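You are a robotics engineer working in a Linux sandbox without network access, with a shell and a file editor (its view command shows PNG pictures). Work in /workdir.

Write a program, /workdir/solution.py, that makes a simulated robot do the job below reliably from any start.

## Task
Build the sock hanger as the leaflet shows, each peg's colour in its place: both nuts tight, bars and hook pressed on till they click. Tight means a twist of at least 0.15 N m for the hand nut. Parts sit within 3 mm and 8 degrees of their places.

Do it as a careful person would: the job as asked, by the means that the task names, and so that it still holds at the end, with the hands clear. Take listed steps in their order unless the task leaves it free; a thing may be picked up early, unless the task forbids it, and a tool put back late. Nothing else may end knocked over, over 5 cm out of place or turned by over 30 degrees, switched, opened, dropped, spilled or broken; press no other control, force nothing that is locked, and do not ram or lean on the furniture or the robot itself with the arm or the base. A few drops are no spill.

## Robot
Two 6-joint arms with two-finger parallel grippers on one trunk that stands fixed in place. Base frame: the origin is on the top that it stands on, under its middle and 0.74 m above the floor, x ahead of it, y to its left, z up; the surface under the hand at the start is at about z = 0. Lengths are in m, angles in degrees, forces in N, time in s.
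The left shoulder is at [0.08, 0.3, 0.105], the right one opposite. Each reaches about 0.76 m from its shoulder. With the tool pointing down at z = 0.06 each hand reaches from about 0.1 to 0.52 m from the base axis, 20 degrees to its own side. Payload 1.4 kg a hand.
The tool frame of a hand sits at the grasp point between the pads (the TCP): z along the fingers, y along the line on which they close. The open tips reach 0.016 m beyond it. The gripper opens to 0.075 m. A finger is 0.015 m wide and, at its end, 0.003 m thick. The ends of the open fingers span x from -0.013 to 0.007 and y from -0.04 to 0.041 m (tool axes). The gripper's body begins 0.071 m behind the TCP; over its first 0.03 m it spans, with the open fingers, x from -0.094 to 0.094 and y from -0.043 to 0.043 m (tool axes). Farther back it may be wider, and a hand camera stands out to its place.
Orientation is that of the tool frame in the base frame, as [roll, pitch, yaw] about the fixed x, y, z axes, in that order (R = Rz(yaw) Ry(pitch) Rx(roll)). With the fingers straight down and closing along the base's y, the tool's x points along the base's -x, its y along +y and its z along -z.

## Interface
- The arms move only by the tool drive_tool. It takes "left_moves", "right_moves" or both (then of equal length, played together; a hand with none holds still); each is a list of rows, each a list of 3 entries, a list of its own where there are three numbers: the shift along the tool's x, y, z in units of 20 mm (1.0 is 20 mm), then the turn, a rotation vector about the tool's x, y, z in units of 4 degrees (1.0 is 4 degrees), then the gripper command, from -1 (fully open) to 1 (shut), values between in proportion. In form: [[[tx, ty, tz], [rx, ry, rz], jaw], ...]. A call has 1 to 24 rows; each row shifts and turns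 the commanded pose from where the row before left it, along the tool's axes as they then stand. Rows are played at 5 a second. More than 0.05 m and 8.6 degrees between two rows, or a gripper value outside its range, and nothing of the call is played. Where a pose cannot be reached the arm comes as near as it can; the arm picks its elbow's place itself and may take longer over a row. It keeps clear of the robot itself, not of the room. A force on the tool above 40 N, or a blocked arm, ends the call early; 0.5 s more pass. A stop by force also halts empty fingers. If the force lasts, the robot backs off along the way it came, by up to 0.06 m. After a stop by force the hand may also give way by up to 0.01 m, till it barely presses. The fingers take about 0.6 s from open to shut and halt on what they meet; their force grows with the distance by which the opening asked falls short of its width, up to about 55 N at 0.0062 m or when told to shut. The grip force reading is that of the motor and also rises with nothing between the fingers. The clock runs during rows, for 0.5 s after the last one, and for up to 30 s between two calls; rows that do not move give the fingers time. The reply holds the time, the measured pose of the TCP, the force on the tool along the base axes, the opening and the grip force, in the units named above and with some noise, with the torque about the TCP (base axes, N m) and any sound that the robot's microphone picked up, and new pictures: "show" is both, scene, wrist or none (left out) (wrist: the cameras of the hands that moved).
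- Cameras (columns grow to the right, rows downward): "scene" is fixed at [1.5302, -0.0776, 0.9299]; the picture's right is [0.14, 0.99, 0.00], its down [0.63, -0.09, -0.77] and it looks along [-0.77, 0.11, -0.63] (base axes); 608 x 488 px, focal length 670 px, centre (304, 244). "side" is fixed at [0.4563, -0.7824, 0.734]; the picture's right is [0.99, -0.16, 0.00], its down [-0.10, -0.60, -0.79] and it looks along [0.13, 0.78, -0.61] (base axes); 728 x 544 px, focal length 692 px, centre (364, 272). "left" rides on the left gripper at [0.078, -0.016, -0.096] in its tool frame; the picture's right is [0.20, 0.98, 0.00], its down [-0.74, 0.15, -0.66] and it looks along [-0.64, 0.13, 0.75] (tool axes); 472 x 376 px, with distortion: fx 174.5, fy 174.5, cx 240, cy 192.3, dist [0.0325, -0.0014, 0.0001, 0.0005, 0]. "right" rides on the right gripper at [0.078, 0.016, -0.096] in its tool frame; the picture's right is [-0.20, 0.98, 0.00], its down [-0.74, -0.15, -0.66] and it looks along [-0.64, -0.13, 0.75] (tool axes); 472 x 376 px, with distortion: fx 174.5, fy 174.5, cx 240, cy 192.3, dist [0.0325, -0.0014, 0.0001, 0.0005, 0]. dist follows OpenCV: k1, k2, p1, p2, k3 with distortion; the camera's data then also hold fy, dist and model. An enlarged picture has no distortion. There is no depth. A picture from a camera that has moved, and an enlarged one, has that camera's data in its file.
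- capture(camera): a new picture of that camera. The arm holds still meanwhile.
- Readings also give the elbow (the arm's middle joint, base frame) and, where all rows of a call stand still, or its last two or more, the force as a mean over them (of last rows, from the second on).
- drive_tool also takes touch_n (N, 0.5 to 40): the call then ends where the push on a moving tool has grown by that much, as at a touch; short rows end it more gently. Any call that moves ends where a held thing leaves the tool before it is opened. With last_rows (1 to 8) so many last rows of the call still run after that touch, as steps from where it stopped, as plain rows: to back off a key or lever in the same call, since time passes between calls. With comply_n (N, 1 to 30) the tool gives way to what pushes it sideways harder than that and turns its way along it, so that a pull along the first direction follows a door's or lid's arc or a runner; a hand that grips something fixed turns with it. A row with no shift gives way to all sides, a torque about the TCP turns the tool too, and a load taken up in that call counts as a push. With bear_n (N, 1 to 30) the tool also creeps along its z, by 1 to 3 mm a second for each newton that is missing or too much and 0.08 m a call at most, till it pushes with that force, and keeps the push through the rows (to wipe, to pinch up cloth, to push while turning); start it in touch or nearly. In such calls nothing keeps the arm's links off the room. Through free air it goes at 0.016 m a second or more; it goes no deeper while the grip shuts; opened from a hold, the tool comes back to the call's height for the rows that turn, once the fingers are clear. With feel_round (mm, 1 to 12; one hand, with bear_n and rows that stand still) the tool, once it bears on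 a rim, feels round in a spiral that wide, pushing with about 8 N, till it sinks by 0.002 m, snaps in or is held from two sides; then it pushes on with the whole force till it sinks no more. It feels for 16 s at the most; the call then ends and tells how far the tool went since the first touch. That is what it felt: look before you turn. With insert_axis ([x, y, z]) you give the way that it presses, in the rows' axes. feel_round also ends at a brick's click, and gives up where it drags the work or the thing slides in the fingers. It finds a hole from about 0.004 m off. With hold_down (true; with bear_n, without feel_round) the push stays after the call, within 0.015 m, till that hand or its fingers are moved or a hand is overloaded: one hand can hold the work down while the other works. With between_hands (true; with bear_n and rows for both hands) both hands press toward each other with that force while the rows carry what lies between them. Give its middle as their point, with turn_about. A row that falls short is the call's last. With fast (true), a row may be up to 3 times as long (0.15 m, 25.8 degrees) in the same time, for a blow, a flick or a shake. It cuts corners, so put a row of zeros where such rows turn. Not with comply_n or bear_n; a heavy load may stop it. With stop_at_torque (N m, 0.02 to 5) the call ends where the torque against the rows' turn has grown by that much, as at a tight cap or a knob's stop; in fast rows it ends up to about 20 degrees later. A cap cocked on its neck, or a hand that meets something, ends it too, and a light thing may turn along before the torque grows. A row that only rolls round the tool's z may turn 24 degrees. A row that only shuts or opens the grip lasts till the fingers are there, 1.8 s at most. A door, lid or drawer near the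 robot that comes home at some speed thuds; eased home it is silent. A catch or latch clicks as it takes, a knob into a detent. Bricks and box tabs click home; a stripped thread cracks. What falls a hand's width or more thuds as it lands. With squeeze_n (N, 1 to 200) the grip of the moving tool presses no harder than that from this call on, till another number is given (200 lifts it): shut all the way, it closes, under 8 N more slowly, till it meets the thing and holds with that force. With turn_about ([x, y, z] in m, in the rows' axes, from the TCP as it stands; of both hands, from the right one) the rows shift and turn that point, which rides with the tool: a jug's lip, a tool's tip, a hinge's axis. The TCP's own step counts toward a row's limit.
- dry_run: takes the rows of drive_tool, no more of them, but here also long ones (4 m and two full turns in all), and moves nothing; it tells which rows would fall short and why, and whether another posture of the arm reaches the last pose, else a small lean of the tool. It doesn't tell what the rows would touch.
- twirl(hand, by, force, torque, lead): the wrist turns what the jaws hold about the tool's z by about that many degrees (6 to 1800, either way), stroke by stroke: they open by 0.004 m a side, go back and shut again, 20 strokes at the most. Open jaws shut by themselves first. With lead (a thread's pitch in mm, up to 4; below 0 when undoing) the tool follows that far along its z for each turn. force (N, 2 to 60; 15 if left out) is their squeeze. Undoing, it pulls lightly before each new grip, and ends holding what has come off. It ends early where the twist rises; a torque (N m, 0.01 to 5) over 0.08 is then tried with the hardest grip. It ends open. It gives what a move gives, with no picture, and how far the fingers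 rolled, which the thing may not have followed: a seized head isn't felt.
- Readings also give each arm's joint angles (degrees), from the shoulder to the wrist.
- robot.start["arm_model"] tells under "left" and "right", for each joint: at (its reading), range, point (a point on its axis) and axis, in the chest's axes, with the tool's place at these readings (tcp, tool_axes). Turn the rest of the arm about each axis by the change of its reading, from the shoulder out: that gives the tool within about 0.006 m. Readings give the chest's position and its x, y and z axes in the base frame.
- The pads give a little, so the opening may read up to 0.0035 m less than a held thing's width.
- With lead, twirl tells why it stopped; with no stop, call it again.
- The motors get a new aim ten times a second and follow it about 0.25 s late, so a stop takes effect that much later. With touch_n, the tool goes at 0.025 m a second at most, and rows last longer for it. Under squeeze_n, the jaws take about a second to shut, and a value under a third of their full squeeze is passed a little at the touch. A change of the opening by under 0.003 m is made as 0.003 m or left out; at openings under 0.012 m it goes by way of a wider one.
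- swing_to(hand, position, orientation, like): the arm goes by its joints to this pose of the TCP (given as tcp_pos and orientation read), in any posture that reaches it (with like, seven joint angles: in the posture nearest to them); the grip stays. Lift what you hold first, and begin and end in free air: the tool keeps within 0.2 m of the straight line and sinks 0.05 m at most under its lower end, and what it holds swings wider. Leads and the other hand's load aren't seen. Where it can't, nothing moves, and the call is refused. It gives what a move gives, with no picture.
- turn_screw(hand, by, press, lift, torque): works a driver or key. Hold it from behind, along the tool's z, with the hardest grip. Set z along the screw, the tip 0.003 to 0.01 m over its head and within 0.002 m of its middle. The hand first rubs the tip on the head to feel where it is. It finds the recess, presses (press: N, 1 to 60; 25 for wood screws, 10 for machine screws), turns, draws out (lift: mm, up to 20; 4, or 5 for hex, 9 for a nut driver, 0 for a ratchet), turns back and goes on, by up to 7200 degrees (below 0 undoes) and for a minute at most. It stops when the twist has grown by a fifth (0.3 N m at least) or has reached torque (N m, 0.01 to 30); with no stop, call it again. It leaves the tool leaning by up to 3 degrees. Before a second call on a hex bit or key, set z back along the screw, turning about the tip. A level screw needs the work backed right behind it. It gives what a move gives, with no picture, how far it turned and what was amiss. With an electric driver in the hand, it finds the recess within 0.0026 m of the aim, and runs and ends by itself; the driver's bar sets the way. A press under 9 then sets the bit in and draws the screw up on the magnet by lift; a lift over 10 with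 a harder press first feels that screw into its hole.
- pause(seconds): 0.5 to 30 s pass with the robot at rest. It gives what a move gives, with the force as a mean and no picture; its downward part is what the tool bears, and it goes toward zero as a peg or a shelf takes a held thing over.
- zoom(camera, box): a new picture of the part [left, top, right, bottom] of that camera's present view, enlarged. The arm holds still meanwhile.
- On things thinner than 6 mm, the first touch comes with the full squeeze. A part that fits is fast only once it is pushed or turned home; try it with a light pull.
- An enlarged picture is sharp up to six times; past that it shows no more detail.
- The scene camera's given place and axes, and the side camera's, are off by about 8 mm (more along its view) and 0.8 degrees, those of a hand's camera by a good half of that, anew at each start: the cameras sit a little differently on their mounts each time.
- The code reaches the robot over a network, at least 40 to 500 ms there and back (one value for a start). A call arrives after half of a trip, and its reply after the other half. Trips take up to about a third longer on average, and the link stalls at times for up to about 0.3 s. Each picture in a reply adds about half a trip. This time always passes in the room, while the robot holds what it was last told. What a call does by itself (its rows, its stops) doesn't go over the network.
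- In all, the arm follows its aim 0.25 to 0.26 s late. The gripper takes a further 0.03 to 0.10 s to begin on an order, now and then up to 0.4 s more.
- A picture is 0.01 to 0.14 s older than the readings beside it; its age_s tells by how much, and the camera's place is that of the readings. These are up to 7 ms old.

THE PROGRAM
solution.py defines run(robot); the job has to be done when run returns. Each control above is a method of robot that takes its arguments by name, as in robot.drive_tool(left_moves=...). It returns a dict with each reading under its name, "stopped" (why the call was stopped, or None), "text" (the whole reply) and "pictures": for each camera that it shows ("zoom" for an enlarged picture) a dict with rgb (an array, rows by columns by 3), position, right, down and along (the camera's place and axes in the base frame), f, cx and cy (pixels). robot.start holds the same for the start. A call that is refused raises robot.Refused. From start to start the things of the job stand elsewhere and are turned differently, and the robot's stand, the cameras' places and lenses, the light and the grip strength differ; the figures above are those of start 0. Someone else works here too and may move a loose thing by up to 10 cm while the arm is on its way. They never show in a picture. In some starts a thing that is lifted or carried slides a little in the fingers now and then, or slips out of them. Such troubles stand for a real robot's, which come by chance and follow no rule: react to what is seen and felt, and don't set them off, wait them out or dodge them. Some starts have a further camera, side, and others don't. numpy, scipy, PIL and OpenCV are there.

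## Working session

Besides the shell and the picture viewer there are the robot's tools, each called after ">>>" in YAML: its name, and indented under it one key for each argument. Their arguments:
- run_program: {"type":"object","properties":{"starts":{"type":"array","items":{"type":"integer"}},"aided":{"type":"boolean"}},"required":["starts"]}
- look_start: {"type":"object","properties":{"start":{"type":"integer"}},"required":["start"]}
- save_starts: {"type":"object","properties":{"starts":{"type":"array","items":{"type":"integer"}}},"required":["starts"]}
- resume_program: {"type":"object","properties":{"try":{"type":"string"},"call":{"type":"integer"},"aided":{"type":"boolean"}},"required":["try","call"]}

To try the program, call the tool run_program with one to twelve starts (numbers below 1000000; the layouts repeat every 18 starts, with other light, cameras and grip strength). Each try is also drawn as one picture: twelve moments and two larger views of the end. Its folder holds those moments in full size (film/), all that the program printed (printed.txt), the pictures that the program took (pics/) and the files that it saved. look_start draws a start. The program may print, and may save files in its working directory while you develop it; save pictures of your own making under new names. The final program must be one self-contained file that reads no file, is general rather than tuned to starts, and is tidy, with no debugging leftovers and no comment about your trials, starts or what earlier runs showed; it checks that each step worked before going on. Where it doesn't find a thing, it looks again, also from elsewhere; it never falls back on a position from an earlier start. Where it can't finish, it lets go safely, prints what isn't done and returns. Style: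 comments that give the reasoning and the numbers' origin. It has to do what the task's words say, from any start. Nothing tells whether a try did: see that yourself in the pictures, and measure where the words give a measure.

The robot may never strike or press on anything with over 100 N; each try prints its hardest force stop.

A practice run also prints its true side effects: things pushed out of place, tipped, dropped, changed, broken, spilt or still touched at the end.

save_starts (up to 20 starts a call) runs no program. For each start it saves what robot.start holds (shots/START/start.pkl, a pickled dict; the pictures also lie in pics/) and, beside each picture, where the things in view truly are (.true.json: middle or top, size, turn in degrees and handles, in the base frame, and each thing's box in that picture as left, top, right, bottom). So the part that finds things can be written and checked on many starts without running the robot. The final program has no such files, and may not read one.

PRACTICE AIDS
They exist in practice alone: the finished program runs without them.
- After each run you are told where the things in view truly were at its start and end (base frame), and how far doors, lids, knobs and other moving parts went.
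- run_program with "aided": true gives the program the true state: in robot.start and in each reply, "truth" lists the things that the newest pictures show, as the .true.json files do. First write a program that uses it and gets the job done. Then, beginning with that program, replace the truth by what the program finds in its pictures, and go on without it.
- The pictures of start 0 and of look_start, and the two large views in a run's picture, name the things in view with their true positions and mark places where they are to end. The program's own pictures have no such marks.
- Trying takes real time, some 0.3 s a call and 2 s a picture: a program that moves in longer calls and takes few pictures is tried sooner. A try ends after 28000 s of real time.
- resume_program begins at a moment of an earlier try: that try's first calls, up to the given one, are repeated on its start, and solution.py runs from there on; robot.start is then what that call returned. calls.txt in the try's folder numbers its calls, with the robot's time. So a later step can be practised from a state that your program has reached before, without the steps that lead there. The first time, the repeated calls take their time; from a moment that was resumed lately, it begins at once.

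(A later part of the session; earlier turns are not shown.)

View /workdir/view/m116.png

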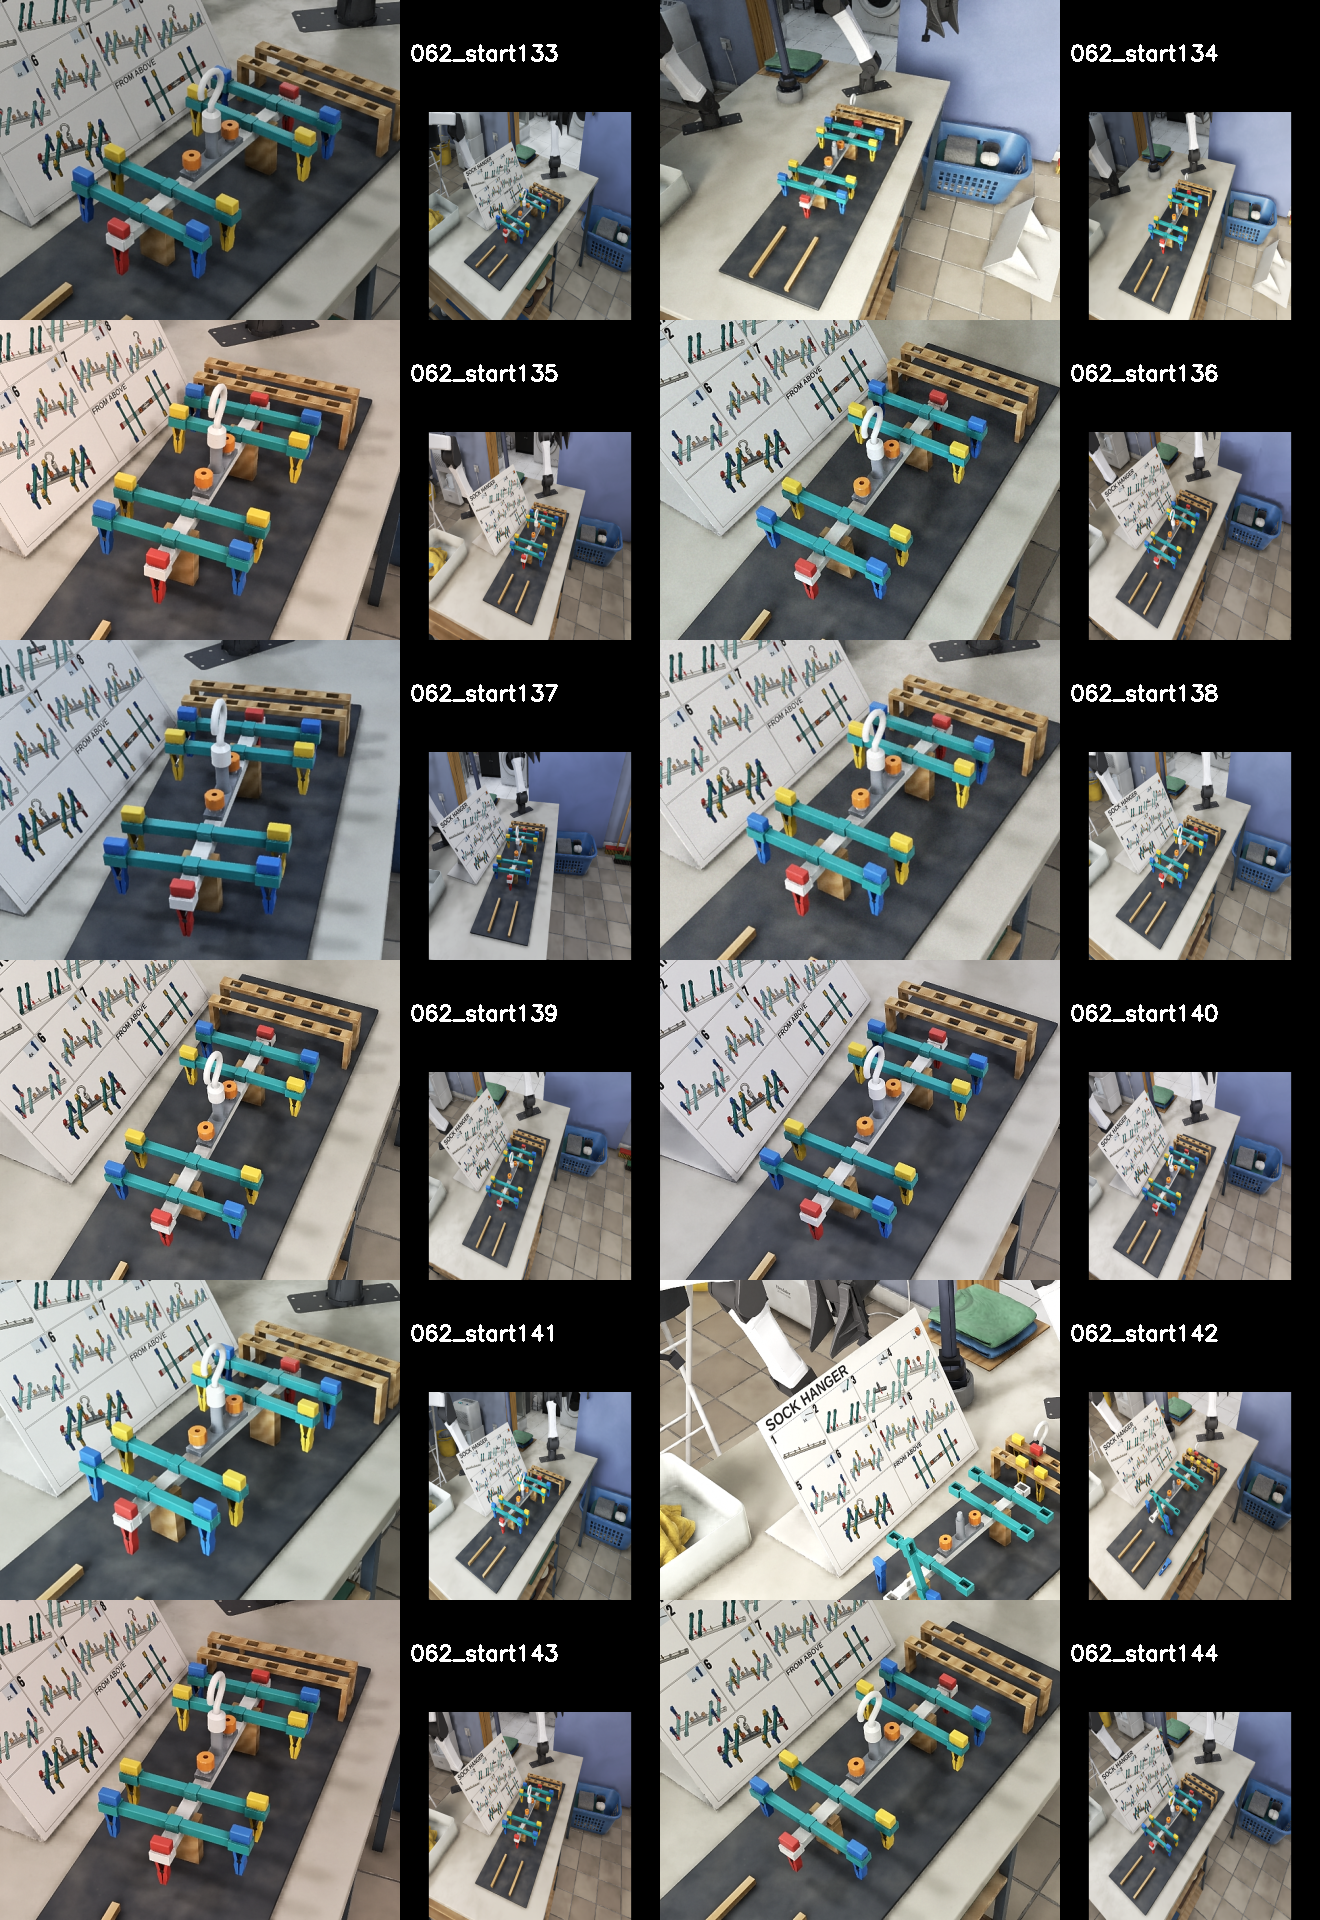

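```bash
cd /workdir && f=$(ls runs/060_*/trace.txt | head -1); grep -n -E "^ *[0-9.]* *(bar|hook|press|  push|TROUBLE)" $f | cut -c1-200 | head -120; ls runs/*/trace.txt | wc -l; head -5 $f
```

```text
213
[1 0s] fit 0 0.84/354 cam:8.7,0.5 tray:7.5,0.8(0.84/354) cpu0.1
[1 0s] fit 1 0.61/349 cam:17.3,0.5 tray:1.7,0.3(0.61/349) cpu0.1
[1 0s] fit 2 0.62/349 cam:17.4,0.5 tray:1.5,0.0(0.62/349) cpu0.1
[1 0s] fit 3 0.84/353 cam:8.9,0.5 tray:7.9,0.6(0.84/353) cpu0.1
[1 0s] tray scene 0.844632768361582
```

```bash
cd /workdir && cat src/70_cell.py
```

```text
# ---------------------------------------------------------------- the workplace

def cube(middle, half):
    return np.asarray(middle) + np.array(list(np.ndindex(2, 2, 2))) * 2 * np.asarray(half) - half


def spaced(path, step):
    """The same path of joints in even steps."""
    done = np.r_[0, np.cumsum(np.linalg.norm(np.diff(path, axis=0) * (1, 1, 1, 0.6, 0.6, 0.4), axis=1) + 1e-9)]
    marks = np.linspace(0, done[-1], int(done[-1] / step) + 3)
    return np.transpose([np.interp(marks, done, column) for column in path.T])


def relaxed(path, faults):
    """Bends a path, like a taut string, away from where it has faults (Gauss-Newton)."""
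    for turn in range(26):
        path = spaced(path, max(5 - 0.17 * turn, 2.2 - 0.02 * turn) * DEG)
        trials = path[1:-1, None] + 0.002 * np.eye(7, 6, -1)
        miss = faults(trials.reshape(-1, 6)).reshape(len(trials), 7, -1) + 4 * MM
        if turn > 15 and miss.max() < 2.5 * MM:
            break
        weight = (miss[:, :1] > 0) / np.sqrt(1 + np.sum(miss[:, :1] > 0, 2, keepdims=True))
        rates = (miss[:, 1:] - miss[:, :1]) / 0.002 * weight
        bend = np.diff(np.eye(len(path)), 2, axis=0)
        tension = 0.002 * np.kron(bend.T @ bend + 0.01 * np.eye(len(path)), np.eye(6))[6:-6, 6:-6]
        pull = (rates @ (miss[:, :1] * weight).transpose(0, 2, 1)).ravel() + 0.002 * (bend.T @ bend @ path)[1:-1].ravel()
        step = np.linalg.solve(block_diag(*(rates @ rates.transpose(0, 2, 1))) + tension + 0.001 * np.eye(len(pull)), pull)
        path[1:-1] -= np.clip(step, -5 * DEG, 5 * DEG).reshape(-1, 6)
    return path


class Cell:
    """All that is known of the workplace, with the means to look at it and to move in it."""

    # Postures in which an arm is well out of the other one's way.
    HOME = {'left': np.array([-6, -25, 75, 76, 0, 0]) * DEG, 'right': np.array([-45, 20, 55, 80, 0, 0]) * DEG}

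    def __init__(self, robot):
        self.robot, pictures = robot, robot.start['pictures']
        self.arms = [Arm(robot, side) for side in ('left', 'right')]
        self.fixed = [Camera(name, pictures[name], Frame(camera_pose(pictures[name]), spread((8, 8, 14), 0.8)))
                      for name in ('scene', 'side') if name in pictures]
        self.stand = [Frame(np.eye(4), shape=TRUNK_SHAPE, name='trunk')] + [arm.foot for arm in self.arms]
        self.things, self.random = [], np.random.default_rng(0)
        self.missed = []  # things that are being looked for, and may yet be where they were

    def add(self, name, T, parent=ROOM):
        self.things.append(Frame(T, None, parent, SHAPES[name], name))
        return self.things[-1]

    def other(self, arm):
        return self.arms[arm is self.arms[0]]

    def kit(self):
        return [thing for thing in self.things if thing.name != 'leaflet']

    def scene(self):
        return self.things + self.stand + [body for arm in self.arms for body in arm.bodies()]

    # --- looking

    def snap(self, camera, points=None):
        """An enlarged picture of the region that holds these points (the whole view if left out)."""
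        arm = next((arm for arm in self.arms if arm.camera is camera), None)
        if arm and crook(arm.q) < 40 * DEG:
            self.robot.pause(seconds=0.8)  # an outstretched arm quivers after a move
        box = [0, 0, *map(int, camera.size)] if points is None else camera.box_round(points)
        picture = self.robot.zoom(camera=camera.name, box=box)['pictures']['zoom']
        if arm:
            q = arm.kin.joints(camera_pose(picture) @ inv(arm.told_mount))
            arm.set_joints(q if np.all(np.abs(q - arm.q) < 2 * DEG) else arm.q)
        return View(picture, camera.frame)

    def refit_tray(self):
        """The tray slides a little under side loads, and more if something catches on it."""
        region = apply(self.tray.T, cube((0, 0, 0.06), (0.3, 0.12, 0.06)))
        views = [self.snap(camera, region) for camera in self.fixed]
        for doubt, tries in ((4, 1), (15, 4), (40, 6)):
            self.tray.cov = standing(doubt, doubt / 4)
            fit = Fit(views, self.kit(), self.scene(), [self.tray]).solve(tries)
            say('tray', pose_step(fit.priors[0], self.tray.T) * MMD)
            if fit.agrees():
                return
            fit.undo()

    def fit(self, shots, free, bodies, attempts=4):
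        """Takes pictures (each shot is a camera and a region), and fits the `free` frames to them, and with
        these the cameras and hands concerned. If the views don't bear that out, it waits till all is still
        and tries harder with new ones, then looks whether the tray has slid, then doubts the hands."""
        views = [self.snap(*shot) for shot in shots]
        eyes = [view.eye for view in views]
        arms = {arm: arm.cov for arm in self.arms if any(arm.hand in frame.chain() for frame in eyes + bodies)}
        free = [arm.hand for arm in arms] + [camera.frame for camera in self.fixed if camera.frame in eyes] + free
        unsure = any(np.trace(arm.hand.cov[:3, :3]) > (8 * MM) ** 2 for arm in arms)
        for attempt in range(attempts if arms else 2):
            if attempt == 1:
                self.robot.pause(seconds=1.5)
                views = [self.snap(*shot) for shot in shots]
            if attempt == 2:
                self.refit_tray()
            if attempt == 3:
                views = views + [self.snap(arm.camera) for arm in arms if arm.camera.frame in eyes]
                for arm in arms:
                    arm.trust(arm.cov + arm.first_cov)
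            fit = Fit(views, bodies, self.scene(), free).solve(5 if attempt or unsure else 1)
            if fit.agrees():
                return fit
            fit.undo()
        for arm, cov in arms.items():
            arm.trust(cov)
        return fit

    def keep(self, fit, body=None, least=0.4):
        """Undoes a fit that is not borne out or doesn't show the body. Else the hands and the fixed cameras
        are calibrated by it, though not beyond some tenths of a millimetre, as the shapes have their faults."""
        if not (fit.agrees() and fit.shows(body, least)):
            fit.undo()
            return False
        for arm in self.arms:
            if arm.hand in fit.free:
                info = np.linalg.inv(fit.cov_of(arm.hand) + spread(0.25, 0.1)) + 0.02 * np.linalg.inv(arm.hand.cov)
                arm.learn_place(fit.priors[fit.free.index(arm.hand)], np.linalg.inv(info))
        for camera in self.fixed:
            if camera.frame in fit.free:
                camera.frame.cov = fit.cov_of(camera.frame) + spread((0.3, 0.3, 1), 0.02)
        return True

    def find_mount(self, arm):
        """The fingers, open and nearly shut, show where the camera truly sits on the hand."""
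        tip = cube((-0.02, 0, -0.012), (0.032, 0.014, 0.034))
        for opening in (FULL_OPENING, 0.02):
            arm.set_jaws(opening)
            tips = np.concatenate([apply(finger.world(), tip) for finger in arm.fingers])
            fit = Fit([self.snap(arm.camera, tips)], arm.fingers, self.scene(), [arm.camera.frame]).solve()
            if fit.support()[0] < 0.4:
                fit.undo()
                return False
            arm.camera.frame.cov = fit.cov + spread(0.4, 0.1)
        return True

    # --- moving

    def gaps(self, arm, joints, opening, ignore=(), load=None, reach=0.03):
        """The gap from each point of an arm and its load to all else, for a batch of true joints."""
        tools, links = arm.layout(joints)
        skin = arm.skin(opening)
        if load is not None:
            skin = np.r_[skin, apply(load.T, SKINS[load.name])]
        points = skin @ tools[:, :3, :3].transpose(0, 2, 1) + tools[:, None, :3, 3]
        shoulder, upper = links[:, :1], unit(links[:, 3:4] - links[:, :1])
        along = np.clip(np.sum((points - shoulder) * upper, 2, keepdims=True), 0, UPPER_ARM)
        own = np.linalg.norm(points - shoulder - along * upper, axis=2) - LINK_RADIUS - 8 * MM
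        of_skin = np.minimum(np.minimum(points[..., 2], own), reach)
        of_links = np.full(links.shape[:2], reach + LINK_RADIUS)
        low, high = points.min(1), points.max(1)
        for body in self.scene() + self.missed:
            if body in ignore or body is arm.load or body in arm.bodies():
                continue
            T = body.world()
            corners = apply(T, cube(body.shape.middle, (body.shape.high - body.shape.low) / 2))
            near = np.nonzero(np.all((high > corners.min(0) - reach) & (low < corners.max(0) + reach), 1))[0]
            if len(near):
                of_skin[near] = np.minimum(of_skin[near], body.shape.gap(apply(inv(T), points[near]), reach))
            if body.name == 'corners' or (body is not arm.foot and corners[:, 2].max() > 0.135):
                of_links = np.minimum(of_links, body.shape.gap(apply(inv(T), links), reach + LINK_RADIUS))
        if load is not None and load.shape.radius > 0.15:  # it moves with the arm, so it may come 1 cm nearer to it
            T = tools @ load.T
            to_load = load.shape.gap((links - T[:, None, :3, 3]) @ T[:, :3, :3], reach + LINK_RADIUS)
            of_links = np.minimum(of_links, to_load + 0.01)
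        return np.c_[of_skin, of_links - LINK_RADIUS]

    def route(self, arm, goal, opening, room, lean=math.pi):
        """A path of true joints that keeps `room` from things (near its ends, what these have)
        and leans the hand by no more than `lean`; None if none is found."""
        start = arm.joints()
        ends = np.array([start, goal])
        had, tips = self.gaps(arm, ends, opening, load=arm.load, reach=room), arm.kin.tool(ends)
        least, play = np.minimum(had.min(0) - MM, 4 * MM), min(4 * DEG, *arm.kin.margin(ends))

        def faults(joints):
            """By how much each demand is missed, in metres or, for angles, as an arc of 0.2 m."""
            tools = arm.kin.tool(joints)
            away = np.linalg.norm(tools[:, None, :3, 3] - tips[:, :3, 3], axis=2)
            need = np.minimum(room, (had.min(1) - 4 * MM + 0.12 * away).min(1))
            leaning = np.arccos(np.clip((tools[:, :3, :3] @ tips[0, 2, :3])[:, 2], -1, 1))
            return np.c_[np.maximum(need[:, None], least) - self.gaps(arm, joints, opening, load=arm.load, reach=room + 6 * MM),
                         0.2 * (leaning - lean), 0.2 * (play - 2 * DEG - arm.kin.margin(joints))]

        # Drawing the shoulder back raises the hand from any posture; but the wrist has to stay 4 cm off the axis
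        # of the arm's swing, where rows can't steer it. Plain arches come first, then bent ones, which may miss
        # the demands by a little more each time.
        wrists = arm.kin.chain(ends)[1][:, -1] - arm.kin.base
        most = np.arctan2(np.hypot(*wrists[:, :2].T) - 0.04, wrists[:, 2])
        arches = [np.array([start, *ends - np.outer(np.minimum(back * DEG, most), np.eye(6)[1]), goal])
                  for back in (0, 6, 12, 22)]
        for k, arch in enumerate(arches + arches[::-1]):
            path = spaced(arch if k < len(arches) else relaxed(arch, faults), 1.5 * DEG)
            allowed = max(MM, (k - 3) * max(1.2 * MM, 0.13 * had.min()))
            if all(faults(path[i::5]).max() < allowed for i in range(min(5, len(path)))):
                return path
        return None

    def draw_back(self, arm):
        """Draws a load out from under things, level and toward the wrist, if that way is free."""
        T = shift(*-0.06 * unit((arm.hand.T[:3, 2] + 0.3 * (arm.hand.T[:3, 3] - arm.kin.base)) * (1, 1, 0))) @ arm.hand.T
        path = arm.line(arm.hand.T, T)
        if arm.load is None or arm.kin.margin(path).min() <= 0 or self.gaps(arm, path[1:], arm.width, load=arm.load).min() <= MM:
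            return False
        arm.slide(T, 0.4)
        return True

    def travel(self, arm, T, opening=None, pace=1.0, room=0.018, lean=math.pi):
        """Goes round things to a tool pose or a posture. The room allows for an arm that cuts corners."""
        goal = arm.joints(T) if np.ndim(T) == 2 else T
        if arm.kin.margin(goal) < -3 * DEG:
            raise Trouble(f'out of the {arm.side} arm\'s reach')
        for attempt in range(4):
            path = self.route(arm, goal, max(arm.width, opening or 0), room, lean)
            if path is not None:
                break
            if attempt == 3 or not self.draw_back(arm):
                raise Trouble(f'no free way for the {arm.side} arm')
        if opening is not None:
            arm.jaw = 1 - 2 * opening / FULL_OPENING
        ahead = path
        for _ in range(3):
            stopped = arm.follow(ahead, pace)['stopped']
            if not stopped and (arm.aim is not None or np.abs(arm.joints() - goal).max() < 6 * DEG):
                return
            # A row can fall short, and a laden arm can trail so far that it counts as blocked.
            # If it meets no force, it goes on more slowly.
            at, pace = np.abs(path - arm.joints()).max(1).argmin(), 0.6 * pace
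            if (stopped and 'blocked' not in stopped) or np.linalg.norm(arm.force) > 8:
                break
            ahead = np.r_[[arm.joints()], path[at:]]
        if arm.load is not None:  # it goes back the way it came, as there may be nothing under it here
            arm.follow(np.r_[[arm.joints()], path[at::-1]], pace)
        raise Trouble(f'the {arm.side} arm did not get there: {stopped or "a row fell short"}')

    def rest(self, arm):
        if np.abs(arm.joints() - self.HOME[arm.side]).max() > 3 * DEG:
            self.travel(arm, self.HOME[arm.side])
```

```bash
cd /workdir && f=runs/060_start22/trace.txt; ls runs/060_start22; grep -n -E "\] *(bar|hook|press|push|TROUBLE|fit.*bar)" $f | cut -c1-220 | sed -n 1,140p
```

```text
calls.txt
cp_back.pkl
cp_bars.pkl
cp_blue.pkl
cp_end.pkl
cp_hook.pkl
cp_loose.pkl
cp_nut1.pkl
cp_nut2.pkl
cp_over.pkl
cp_parked.pkl
cp_post.pkl
cp_read.pkl
cp_ready.pkl
cp_red.pkl
cp_staged.pkl
cp_yellow.pkl
film
film.png
log.pkl
pics
printed.txt
solution.py
trace.txt
54:[26 36s] fit 36 0.82/113 bar:1.6,0.6(0.82/113) cpu0.0
55:[26 36s] fit 37 0.82/113 bar:1.4,0.8(0.82/113) cpu0.0
56:[26 36s] fit 38 0.82/113 bar:1.5,0.7(0.82/113) cpu0.0
57:[26 36s] fit 39 0.82/113 bar:0.8,0.7(0.82/113) cpu0.0
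58:[26 36s] fit 40 0.82/111 bar:1.1,1.1(0.82/111) cpu0.0
59:[26 36s] fit 41 0.82/111 bar:2.8,0.5(0.82/111) cpu0.0
60:[26 36s] fit 42 0.82/113 bar:2.3,0.9(0.82/113) cpu0.0
61:[26 36s] fit 43 0.82/113 bar:3.7,1.5(0.82/113) cpu0.0
62:[26 36s] fit 44 0.82/111 bar:2.9,3.1(0.82/111) cpu0.0
63:[26 36s] fit 45 0.82/111 bar:4.6,0.1(0.82/111) cpu0.0
65:[26 36s] fit 46 0.76/94 BAD[0.0, 0.97, 0.0, 0.0] bar:1.2,0.5(0.76/94) cpu0.1
66:[26 36s] fit 47 0.76/94 BAD[0.0, 0.97, 0.0, 0.0] bar:1.0,0.4(0.76/94) cpu0.0
67:[26 36s] fit 48 0.75/127 BAD[0.0, 0.99, 0.6, 0.29] bar:1.2,0.7(0.75/127) cpu0.0
68:[26 36s] fit 49 0.75/127 BAD[0.0, 0.99, 0.6, 0.29] bar:1.4,0.2(0.75/127) cpu0.0
69:[26 36s] fit 50 0.73/90 BAD[0.0, 0.96, 0.0, 0.0] bar:0.8,0.7(0.73/90) cpu0.0
70:[26 36s] fit 51 0.76/94 BAD[0.0, 0.96, 0.0, 0.06] bar:3.6,0.2(0.76/94) cpu0.0
71:[26 36s] fit 52 0.75/127 BAD[0.0, 0.99, 0.6, 0.29] bar:2.8,0.0(0.75/127) cpu0.0
72:[26 36s] fit 53 0.76/94 BAD[0.0, 0.97, 0.0, 0.0] bar:5.5,0.1(0.76/94) cpu0.0
73:[26 36s] fit 54 0.75/127 BAD[0.0, 0.99, 0.6, 0.29] bar:5.8,0.9(0.75/127) cpu0.0
74:[26 36s] fit 55 0.68/117 BAD[0.0, 0.97, 0.5, 0.12] bar:0.4,0.1(0.68/117) cpu0.1
76:[26 36s] fit 56 0.76/94 BAD[0.0, 0.97, 0.0, 0.0] bar:1.0,0.4(0.76/94) cpu0.0
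77:[26 36s] fit 57 0.76/94 BAD[0.0, 0.97, 0.0, 0.0] bar:1.1,0.2(0.76/94) cpu0.0
78:[26 36s] fit 58 0.76/94 BAD[0.0, 0.97, 0.0, 0.0] bar:1.0,0.1(0.76/94) cpu0.0
79:[26 36s] fit 59 0.76/94 BAD[0.0, 0.97, 0.0, 0.0] bar:1.8,1.9(0.76/94) cpu0.0
80:[26 36s] fit 60 0.76/94 BAD[0.0, 0.96, 0.0, 0.06] bar:3.1,0.9(0.76/94) cpu0.0
81:[26 36s] fit 61 0.80/96 BAD[0.0, 0.97, 0.8, 0.11] bar:2.2,0.0(0.80/96) cpu0.0
82:[26 36s] fit 62 0.80/96 BAD[0.0, 0.97, 0.8, 0.11] bar:2.0,0.4(0.80/96) cpu0.0
83:[26 36s] fit 63 0.73/90 BAD[0.0, 0.96, 0.0, 0.0] bar:0.7,2.0(0.73/90) cpu0.0
84:[26 36s] fit 64 0.80/98 BAD[0.0, 0.96, 0.8, 0.11] bar:1.4,0.4(0.80/98) cpu0.0
85:[26 36s] fit 65 0.76/90 BAD[0.0, 0.99, 0.0, 0.0] bar:3.7,2.3(0.76/90) cpu0.0
87:[26 36s] fit 66 0.96/74 bar:0.8,0.1(0.96/74) cpu0.0
88:[26 36s] fit 67 0.96/74 bar:1.3,0.6(0.96/74) cpu0.0
89:[26 36s] fit 68 0.96/74 bar:0.6,0.6(0.96/74) cpu0.1
90:[26 36s] fit 69 0.96/70 bar:3.6,0.3(0.96/70) cpu0.1
91:[26 36s] fit 70 0.94/70 bar:0.5,0.4(0.94/70) cpu0.1
92:[26 36s] fit 71 0.94/70 bar:3.4,0.7(0.94/70) cpu0.1
93:[26 36s] fit 72 0.94/70 bar:1.2,1.6(0.94/70) cpu0.1
94:[26 36s] fit 73 0.94/70 bar:2.3,0.8(0.94/70) cpu0.1
95:[26 36s] fit 74 0.94/70 bar:2.8,0.8(0.94/70) cpu0.1
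96:[26 36s] fit 75 0.96/70 bar:6.0,0.3(0.96/70) cpu0.1
129:[26 36s] fit 105 0.14/44 BAD[0.0, 0.0, 0.25, 0.0] hook:3.1,2.2(0.14/44) cpu0.0
161:[50 111s] TROUBLE the nut is not where it was
174:[54 114s] fit 132 0.97/30 bar:0.5,0.3(0.97/30) cpu0.0
175:[54 114s] fit 133 0.00/0 bar:0.0,0.0(0.00/0) cpu0.0
176:[54 114s] fit 134 0.00/0 bar:0.0,0.0(0.00/0) cpu0.0
177:[54 114s] fit 135 1.00/6 bar:0.3,0.3(1.00/6) cpu0.0
299:[105 205s] fit 244 0.95/921 right:2.0,0.3 cam:1.8,0.0 bar:0.3,0.2(0.98/171) cpu0.3
302:[115 220s] fit 246 0.90/1183 right:2.5,0.3 cam:1.4,0.1 bar:0.8,0.2(0.95/170) spine:0.2,0.4(0.85/240) cpu0.6
303:[118 223s] fit 247 0.93/1199 right:0.8,0.0 cam:0.9,0.0 bar:0.1,0.6(0.99/167) spine:0.2,0.2(0.87/221) cpu0.4
306:[121 225s] fit 248 0.95/391 right:0.7,0.1 cam:0.5,0.0 bar:0.9,0.4(0.99/168) spine:0.3,0.3(0.92/223) cpu0.3
309:[125 229s] fit 249 0.92/1322 right:0.4,0.0 cam:0.4,0.0 bar:1.1,0.5(0.94/175) spine:0.1,0.1(0.93/227) cpu0.4
310:[125 229s] bar [-0.18 -0.36  0.98 -0.21  0.4  -0.16] spine [ 0.1  -0.06  0.18  0.18  0.06  0.05]
312:[128 234s] fit 250 0.92/928 right:1.6,0.2 cam:1.3,0.1 bar:0.2,0.1(0.99/161) cpu0.3
315:[137 248s] fit 252 0.95/1097 right:0.6,0.4 cam:1.6,0.1 bar:0.8,0.5(0.98/157) spine:0.5,0.1(0.93/302) cpu0.5
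316:[140 250s] fit 253 0.96/1127 right:0.1,0.1 cam:0.5,0.0 bar:0.2,0.1(0.98/173) spine:0.1,0.0(0.94/299) cpu0.3
319:[143 252s] fit 254 0.96/612 right:0.3,0.1 cam:0.5,0.0 bar:0.2,0.2(0.98/171) spine:0.2,0.1(0.96/283) cpu0.2
322:[147 256s] fit 255 0.95/1191 right:0.5,0.0 cam:0.2,0.0 bar:1.2,0.7(0.96/172) spine:0.2,0.1(0.90/273) cpu0.4
323:[147 256s] bar [ 0.14  0.12  1.14  0.12 -0.69  0.1 ] spine [-0.3  -0.33  0.04  0.18  0.04  0.13]
325:[151 263s] fit 256 0.92/887 right:1.8,0.2 cam:1.5,0.1 bar:0.7,0.1(0.98/178) cpu0.3
328:[165 281s] fit 258 0.92/882 right:1.0,0.2 cam:0.7,0.0 bar:1.3,0.9(0.79/209) spine:0.3,0.1(0.94/376) cpu0.3
329:[168 283s] fit 259 0.93/881 right:0.6,0.2 cam:0.0,0.0 bar:0.5,0.1(0.83/207) spine:0.1,0.0(0.95/372) cpu0.2
332:[171 285s] fit 260 0.93/580 right:0.3,0.0 cam:0.4,0.0 bar:0.2,0.2(0.91/208) spine:0.3,0.2(0.93/372) cpu0.2
335:[175 289s] fit 261 0.95/928 right:0.5,0.1 cam:0.7,0.0 bar:1.3,0.6(0.95/164) spine:0.1,0.0(0.94/334) cpu0.4
336:[175 289s] bar [ 0.18  0.33  1.27 -0.21  0.59  0.11] spine [-0.08 -0.18  0.17  0.25  0.06  0.18]
338:[178 294s] fit 262 0.93/660 right:2.0,0.3 cam:1.5,0.0 bar:0.6,0.2(0.97/182) cpu0.2
341:[190 310s] fit 264 0.88/905 right:0.2,0.2 cam:1.1,0.0 bar:1.7,2.8(0.82/226) spine:0.4,0.1(0.94/238) cpu0.3
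342:[193 312s] fit 265 0.89/878 right:0.9,0.1 cam:0.5,0.0 bar:0.1,0.5(0.82/206) spine:0.1,0.0(0.96/248) cpu0.3
345:[197 315s] fit 266 0.92/631 right:1.3,0.2 cam:0.2,0.0 bar:1.1,1.1(0.91/209) spine:2.2,0.1(0.95/244) cpu0.2
347:[200 317s] fit 267 0.90/891 right:0.4,0.1 cam:0.4,0.0 bar:1.0,0.8(0.85/212) spine:0.1,0.0(0.97/247) cpu0.3
350:[204 320s] fit 268 0.92/623 right:1.1,0.2 cam:0.3,0.0 bar:1.1,1.2(0.91/207) spine:3.3,0.1(0.95/240) cpu0.3
354:[208 323s] fit 269 0.91/608 right:0.8,0.1 cam:0.4,0.0 bar:1.3,1.3(0.86/198) spine:0.9,0.1(0.97/235) cpu0.2
357:[211 325s] fit 270 0.92/592 right:0.9,0.2 cam:0.4,0.0 bar:1.3,1.0(0.88/201) spine:0.2,0.1(0.99/218) cpu0.3
360:[215 329s] fit 271 0.95/923 right:0.3,0.1 cam:0.7,0.0 bar:1.3,1.1(0.93/174) spine:0.3,0.1(0.95/204) cpu0.4
361:[215 329s] bar [ 0.18  0.02  1.26 -0.21  0.77 -0.7 ] spine [-0.34 -0.48  0.13  0.34  0.04  0.02]
364:[215 329s] press right bar (42, 90) 7.3 29.24835451575959 33
365:[215 329s] press left bar (0, -90) 15.5 34.0 55
366:[219 334s] fit 272 0.96/906 right:0.2,0.2 cam:0.2,0.0 bar:0.1,0.6(0.90/219) spine:0.2,0.1(0.97/253) cpu0.3
369:[232 354s] fit 274 0.94/1577 left:2.6,0.4 cam:1.5,0.1 bar:0.6,0.5(0.89/261) spine:0.8,0.2(0.98/184) cpu0.5
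372:[239 364s]   push right 1.5 [ 0.86  0.   -4.52] [-0.1  -0.1   0.05] [-2.9  0.   1.5] [-0.23  1.16  0.71  0.42 -0.17 -0.1 ]
373:[240 365s]   push left 1.5 [-0.87 -0.72 -3.68] [-0.25  0.16 -0.09] [ 3.1 -2.7  1.4] [ 0.09 -0.53  0.35 -0.3   0.64 -0.27]
374:[241 366s]   push right 4 [-0.16 -0.64 -9.08] [-0.29 -0.14 -0.09] [ 4.6 -0.5  4.2] [0.21 0.5  1.19 1.96 1.02 0.28]
375:[242 367s]   push left 4 [ -1.79  -0.38 -12.06] [-0.19  0.43 -0.03] [ 3.4 -2.3  3.8] [ 0.06  0.2   0.01  0.41  0.7  -0.24]
376:[243 368s]   push right 7 [  0.    -0.69 -10.46] [1.11 0.9  0.03] [4.5 1.6 6.8] [-0.42  1.85  1.66  4.27  0.67  0.46]
377:[244 369s]   push right 10 [ -0.44  -0.28 -11.85] [-2.23  0.15 -0.1 ] [1.8 0.3 9.5] [ 0.28  4.51  2.16  6.33  2.45 -0.55]
378:[245 371s]   push right 13 [ -0.13  -0.86 -12.84] [ 1.16 -1.29 -0.13] [ 6.4  1.2 12.9] [-0.32  3.98  3.91  8.12  1.86  0.16]
379:[246 372s]   push right 14 [ -0.24  -1.25 -14.51] [-0.81  1.66 -0.09] [-6.5 -0.8 13.7] [-0.42  6.36  2.82  8.92  2.26  0.12]
380:[247 373s]   push right 15 [ -0.75  -0.39 -13.73] [-1.01 -1.45 -0.09] [ 4.5 -0.3 15.2] [ 0.3   5.2   3.75  9.37  3.28 -0.56]
381:[248 374s]   push right 16 [ -0.08  -0.78 -14.04] [ 1.58 -0.06  0.11] [ 3.8  2.1 15.2] [-0.42  5.34  4.52 10.08  2.62  0.39]
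382:[249 375s]   push right 17 [ -0.78  -0.18 -15.05] [-1.96  1.16 -0.11] [-4.3 -1.  15.7] [ 0.22  7.4   3.82 10.49  3.97 -0.75]
383:[250 376s]   push right 18 [ -1.23  -0.84 -15.61] [ 0.42 -1.57  0.17] [ 3.8  1.3 18. ] [ 0.31  6.05  5.11 11.35  4.01 -0.34]
384:[251 377s]   push right 19 [ -0.82  -0.98 -17.15] [0.45 1.52 0.15] [-1.3  1.  18.6] [-0.43  8.43  3.97 12.54  3.67  0.14]
385:[252 378s]   push right 20 [ -1.01   0.14 -16.15] [-1.99 -0.29  0.13] [-4.7 -1.8 19.1] [ 0.32  8.29  5.38 12.04  4.51 -0.56]
386:[253 379s]   push right 21 [ -0.56  -1.19 -17.11] [ 1.27 -0.88 -0.07] [ 2.5  0.9 19.7] [-0.43  7.14  6.14 13.24  3.35  0.18]
387:[254 381s]   push right 22 [ -0.88  -0.94 -18.04] [-1.49  1.69  0.18] [-5.6 -0.7 21.4] [-0.4   9.26  5.25 13.17  4.26  0.05]
389:[255 382s]   push right 23 [ -1.71  -1.28 -17.75] [-0.94 -1.11  0.29] [ 2.  -0.1 21.5] [ 0.4   7.62  6.98 13.49  5.09 -0.39]
390:[256 383s]   push right 15 [ -0.15  -1.3  -16.11] [-0.71 -0.07  0.05] [-7.3 -0.8 15.8] [-0.35  6.29  4.43  7.83  2.32  0.32]
391:[257 384s]   push right 7 [ -0.06  -1.21 -12.26] [-0.07  0.04  0.13] [0.1 0.6 7.6] [-0.19  1.79  2.84  3.05  1.16  0.38]
392:[258 385s]   push right 4 [ -0.01  -1.36 -12.32] [-0.44 -0.07 -0.03] [-3.9 -1.6  0.6] [0.27 2.25 0.79 1.34 1.09 0.39]
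393:[259 386s]   push left 7 [ -0.81  -1.67 -15.  ] [0.31 1.66 0.03] [0.1 1.3 6.2] [-0.44  2.8   0.38  0.69  0.77 -0.38]
394:[260 387s]   push left 10 [ -1.52  -1.3  -16.21] [-2.46  0.14 -0.1 ] [ 2.6 -3.1 11. ] [0.24 2.01 1.71 0.34 2.41 0.23]
395:[261 388s]   push left 13 [ -1.33  -1.81 -17.34] [ 0.11 -0.79 -0.11] [ 3.5 -0.8 11.9] [-0.56  2.41  3.18  0.28  2.24 -0.77]
396:[262 389s]   push left 14 [ -2.41  -1.32 -18.62] [-0.86  3.   -0.13] [-4.   1.9 11.4] [ 0.22  4.42  2.23 -0.07  3.37  0.26]
397:[263 390s]   push left 15 [ -1.9   -1.26 -18.68] [-1.49 -0.89  0.32] [ 1.7 -2.1 15.2] [0.33 2.89 3.25 0.92 3.9  0.6 ]
398:[264 391s]   push left 16 [ -1.9   -1.75 -19.25] [0.6  1.19 0.28] [ 0.4  1.9 16.8] [-0.53  4.98  2.7   0.81  3.39 -0.29]
399:[265 392s]   push left 17 [ -2.79  -1.55 -19.97] [-2.32  1.92 -0.05] [-2.9  1.6 14.7] [0.25 5.52 2.15 0.93 4.12 0.28]
400:[266 393s]   push left 18 [ -3.01  -1.78 -19.84] [-0.77 -0.99  0.21] [ 3.4  0.  16.3] [-0.55  3.71  3.81  1.24  3.46 -0.55]
401:[267 394s]   push left 19 [ -2.26  -2.05 -20.46] [-0.6   2.39  0.06] [-2.6  4.7 17.1] [-0.54  6.21  2.35  1.02  3.89 -0.46]
402:[268 396s]   push left 20 [ -3.13  -1.75 -20.47] [-2.43  0.15  0.09] [ 1.8 -1.7 17.3] [0.27 4.48 3.57 1.35 4.68 0.3 ]
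403:[269 396s]   push left 21 [ -3.23  -1.76 -20.82] [0.26 0.11 0.42] [ 4.6 -1.2 19.9] [-0.67  4.68  3.99  1.4   4.53 -0.4 ]
404:[270 398s]   push left 22 [ -3.98  -1.72 -21.8 ] [-1.69  3.42  0.09] [-2.6  3.8 19.2] [0.22 6.38 3.53 0.3  5.57 0.42]
405:[271 399s]   push left 23 [ -5.22  -1.98 -22.99] [-1.17 -0.33  0.14] [ 4.5 -2.7 19.5] [ 0.16  5.07  4.09  2.15  5.01 -0.37]
406:[272 400s]   push left 24 [ -4.04  -2.2  -22.1 ] [0.1  2.41 0.14] [-1.6  3.6 21.5] [-0.57  7.2   3.67  1.15  5.52 -0.49]
407:[273 401s]   push left 25 [ -3.57  -1.73 -22.24] [-2.97  1.58  0.25] [ 0.   0.3 20.3] [0.1  5.58 3.67 1.04 5.47 0.31]
408:[274 402s]   push left 26 [ -5.72  -2.42 -24.21] [-0.85 -0.01  0.35] [ 3.9 -0.6 22.1] [-0.78  5.82  4.77  2.27  5.27 -0.75]
409:[275 403s]   push left 27 [ -6.17  -2.45 -24.91] [-1.48  4.2   0.43] [-1.6  4.2 23.5] [-0.55  7.57  4.23  0.35  5.75  0.05]
410:[276 404s]   push left 28 [ -6.52  -2.68 -25.01] [-2.44  0.74  0.21] [ 1.9 -0.5 24.3] [0.24 6.25 4.97 2.25 6.37 0.19]
412:[277 405s]   push left 29 [ -6.84  -2.66 -29.31] [-0.49  2.49  0.45] [ 0.  4. 27.] [-0.88  7.86  4.38  2.25  6.32 -0.66]
413:[278 406s]   push left 21 [ -2.54  -1.66 -11.09] [0.15 0.1  0.4 ] [-2.1 -0.3 20.3] [0.55 5.53 3.64 0.8  5.46 1.07]
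414:[279 407s]   push left 13 [-1.8  -1.52 -8.4 ] [-0.12  0.33  0.42] [-5.2  2.7 12.2] [0.43 4.7  2.4  0.43 3.16 0.93]
415:[280 408s]   push left 5 [-0.3  -1.3  -5.96] [-0.08 -0.19  0.44] [ 0.  -1.2  9.3] [ 0.41  2.63  1.46 -0.28  0.97  1.05]
416:[281 409s]   push left 4 [-0.26 -1.2  -5.12] [-0.11 -0.07  0.46] [-0.7  0.   5. ] [0.4  2.18 0.17 0.59 0.68 1.04]
417:[282 410s]   push right 1.5 [-0.57 -0.96 -2.19] [-0.08 -0.1   0.11] [-9.2 -1.7 -0.6] [ 0.22  1.65 -0.54  1.28 -0.17  0.54]
418:[283 411s]   push left 1.5 [-0.04 -0.54 -3.81] [-0.1  -0.07  0.32] [-3.6  1.6  0.5] [ 0.32  1.45 -0.65  0.79 -0.01  0.77]
419:[284 412s]   push right 0 [-0.55 -0.62 -1.32] [-0.26  0.05  0.14] [-2.6  0.  -0.1] [-0.    0.66 -0.66  0.14 -0.43  0.55]
420:[285 413s]   push left 0 [ 0.17 -0.3  -2.17] [-0.23  0.37  0.25] [-1.   0.8  0.2] [ 0.26  0.45 -0.35  0.21 -0.53  0.65]
423:[295 423s] fit 277 0.94/905 right:0.6,0.2 cam:0.9,0.0 bar:0.3,0.5(0.85/237) spine:0.4,0.2(0.98/231) cpu0.4
424:[295 423s] bar [ 0.31  0.04  0.07 -0.27 -0.42  0.08] spine [ 0.17 -0.    0.18  0.3   0.05 -0.07]
425:[297 423s] fit 278 0.89/1588 left:1.7,0.3 cam:2.4,0.0 bar:0.9,0.9(0.81/256) spine:0.1,0.5(0.98/217) cpu0.7
426:[297 423s] bar [ 0.27  0.7   0.45 -0.4  -0.62  0.44] spine [ 0.22 -0.02  0.11  0.65 -0.12  0.19]
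427:[297 423s] press right bar (36, 90) 10.5 33.430428507613364 35
428:[302 435s] fit 279 0.91/1074 right:0.8,0.2 cam:2.3,0.0 bar:0.3,0.3(0.94/224) spine:0.1,0.4(0.94/327) cpu0.2
431:[309 445s]   push right 1.5 [ 0.11 -0.15 -0.08] [ 0.19 -0.01 -0.24] [4.9 1.4 3.5] [-0.07 -0.45  0.82  0.04  0.66  0.06]
432:[310 446s]   push right 4 [-0.29 -1.24 -9.04] [-0.3   0.09  0.02] [4.7 0.8 4.9] [ 0.01  1.35  1.17  1.42  0.76 -0.21]
433:[311 447s]   push right 7 [ 0.28 -1.26 -9.31] [ 1.09  1.15 -0.  ] [6.  3.7 7.9] [-0.35  1.51  2.01  3.17  0.53  0.34]
434:[312 448s]   push right 10 [ -0.47  -0.73 -11.01] [-2.23  0.   -0.  ] [ 0.5 -0.5  9.7] [ 0.25  4.76  1.49  5.63  1.89 -0.36]
435:[313 450s]   push right 13 [ -0.01  -1.11 -11.23] [ 1.25 -1.4  -0.  ] [ 3.2  2.3 12.7] [-0.34  3.78  3.64  6.95  1.22  0.39]
436:[314 451s]   push right 14 [ -0.17  -1.78 -13.19] [-1.12  2.    0.07] [-6.3 -1.6 11.7] [-0.35  5.61  3.93  6.53  1.9   0.21]
437:[315 452s]   push right 15 [ -0.64  -0.74 -11.9 ] [-1.26 -1.57 -0.08] [ 4.1  0.2 15.8] [ 0.23  4.63  4.16  7.27  2.25 -0.41]
438:[316 453s]   push right 16 [ -0.19  -1.62 -12.13] [1.33 0.02 0.2 ] [ 2.4  2.  15.4] [-0.44  4.78  4.79  8.07  1.83  0.47]
439:[317 454s]   push right 17 [ -1.08  -1.23 -13.22] [-2.22  1.36  0.09] [-5.9 -3.3 16.2] [0.27 7.02 4.19 8.13 3.34 0.02]
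```

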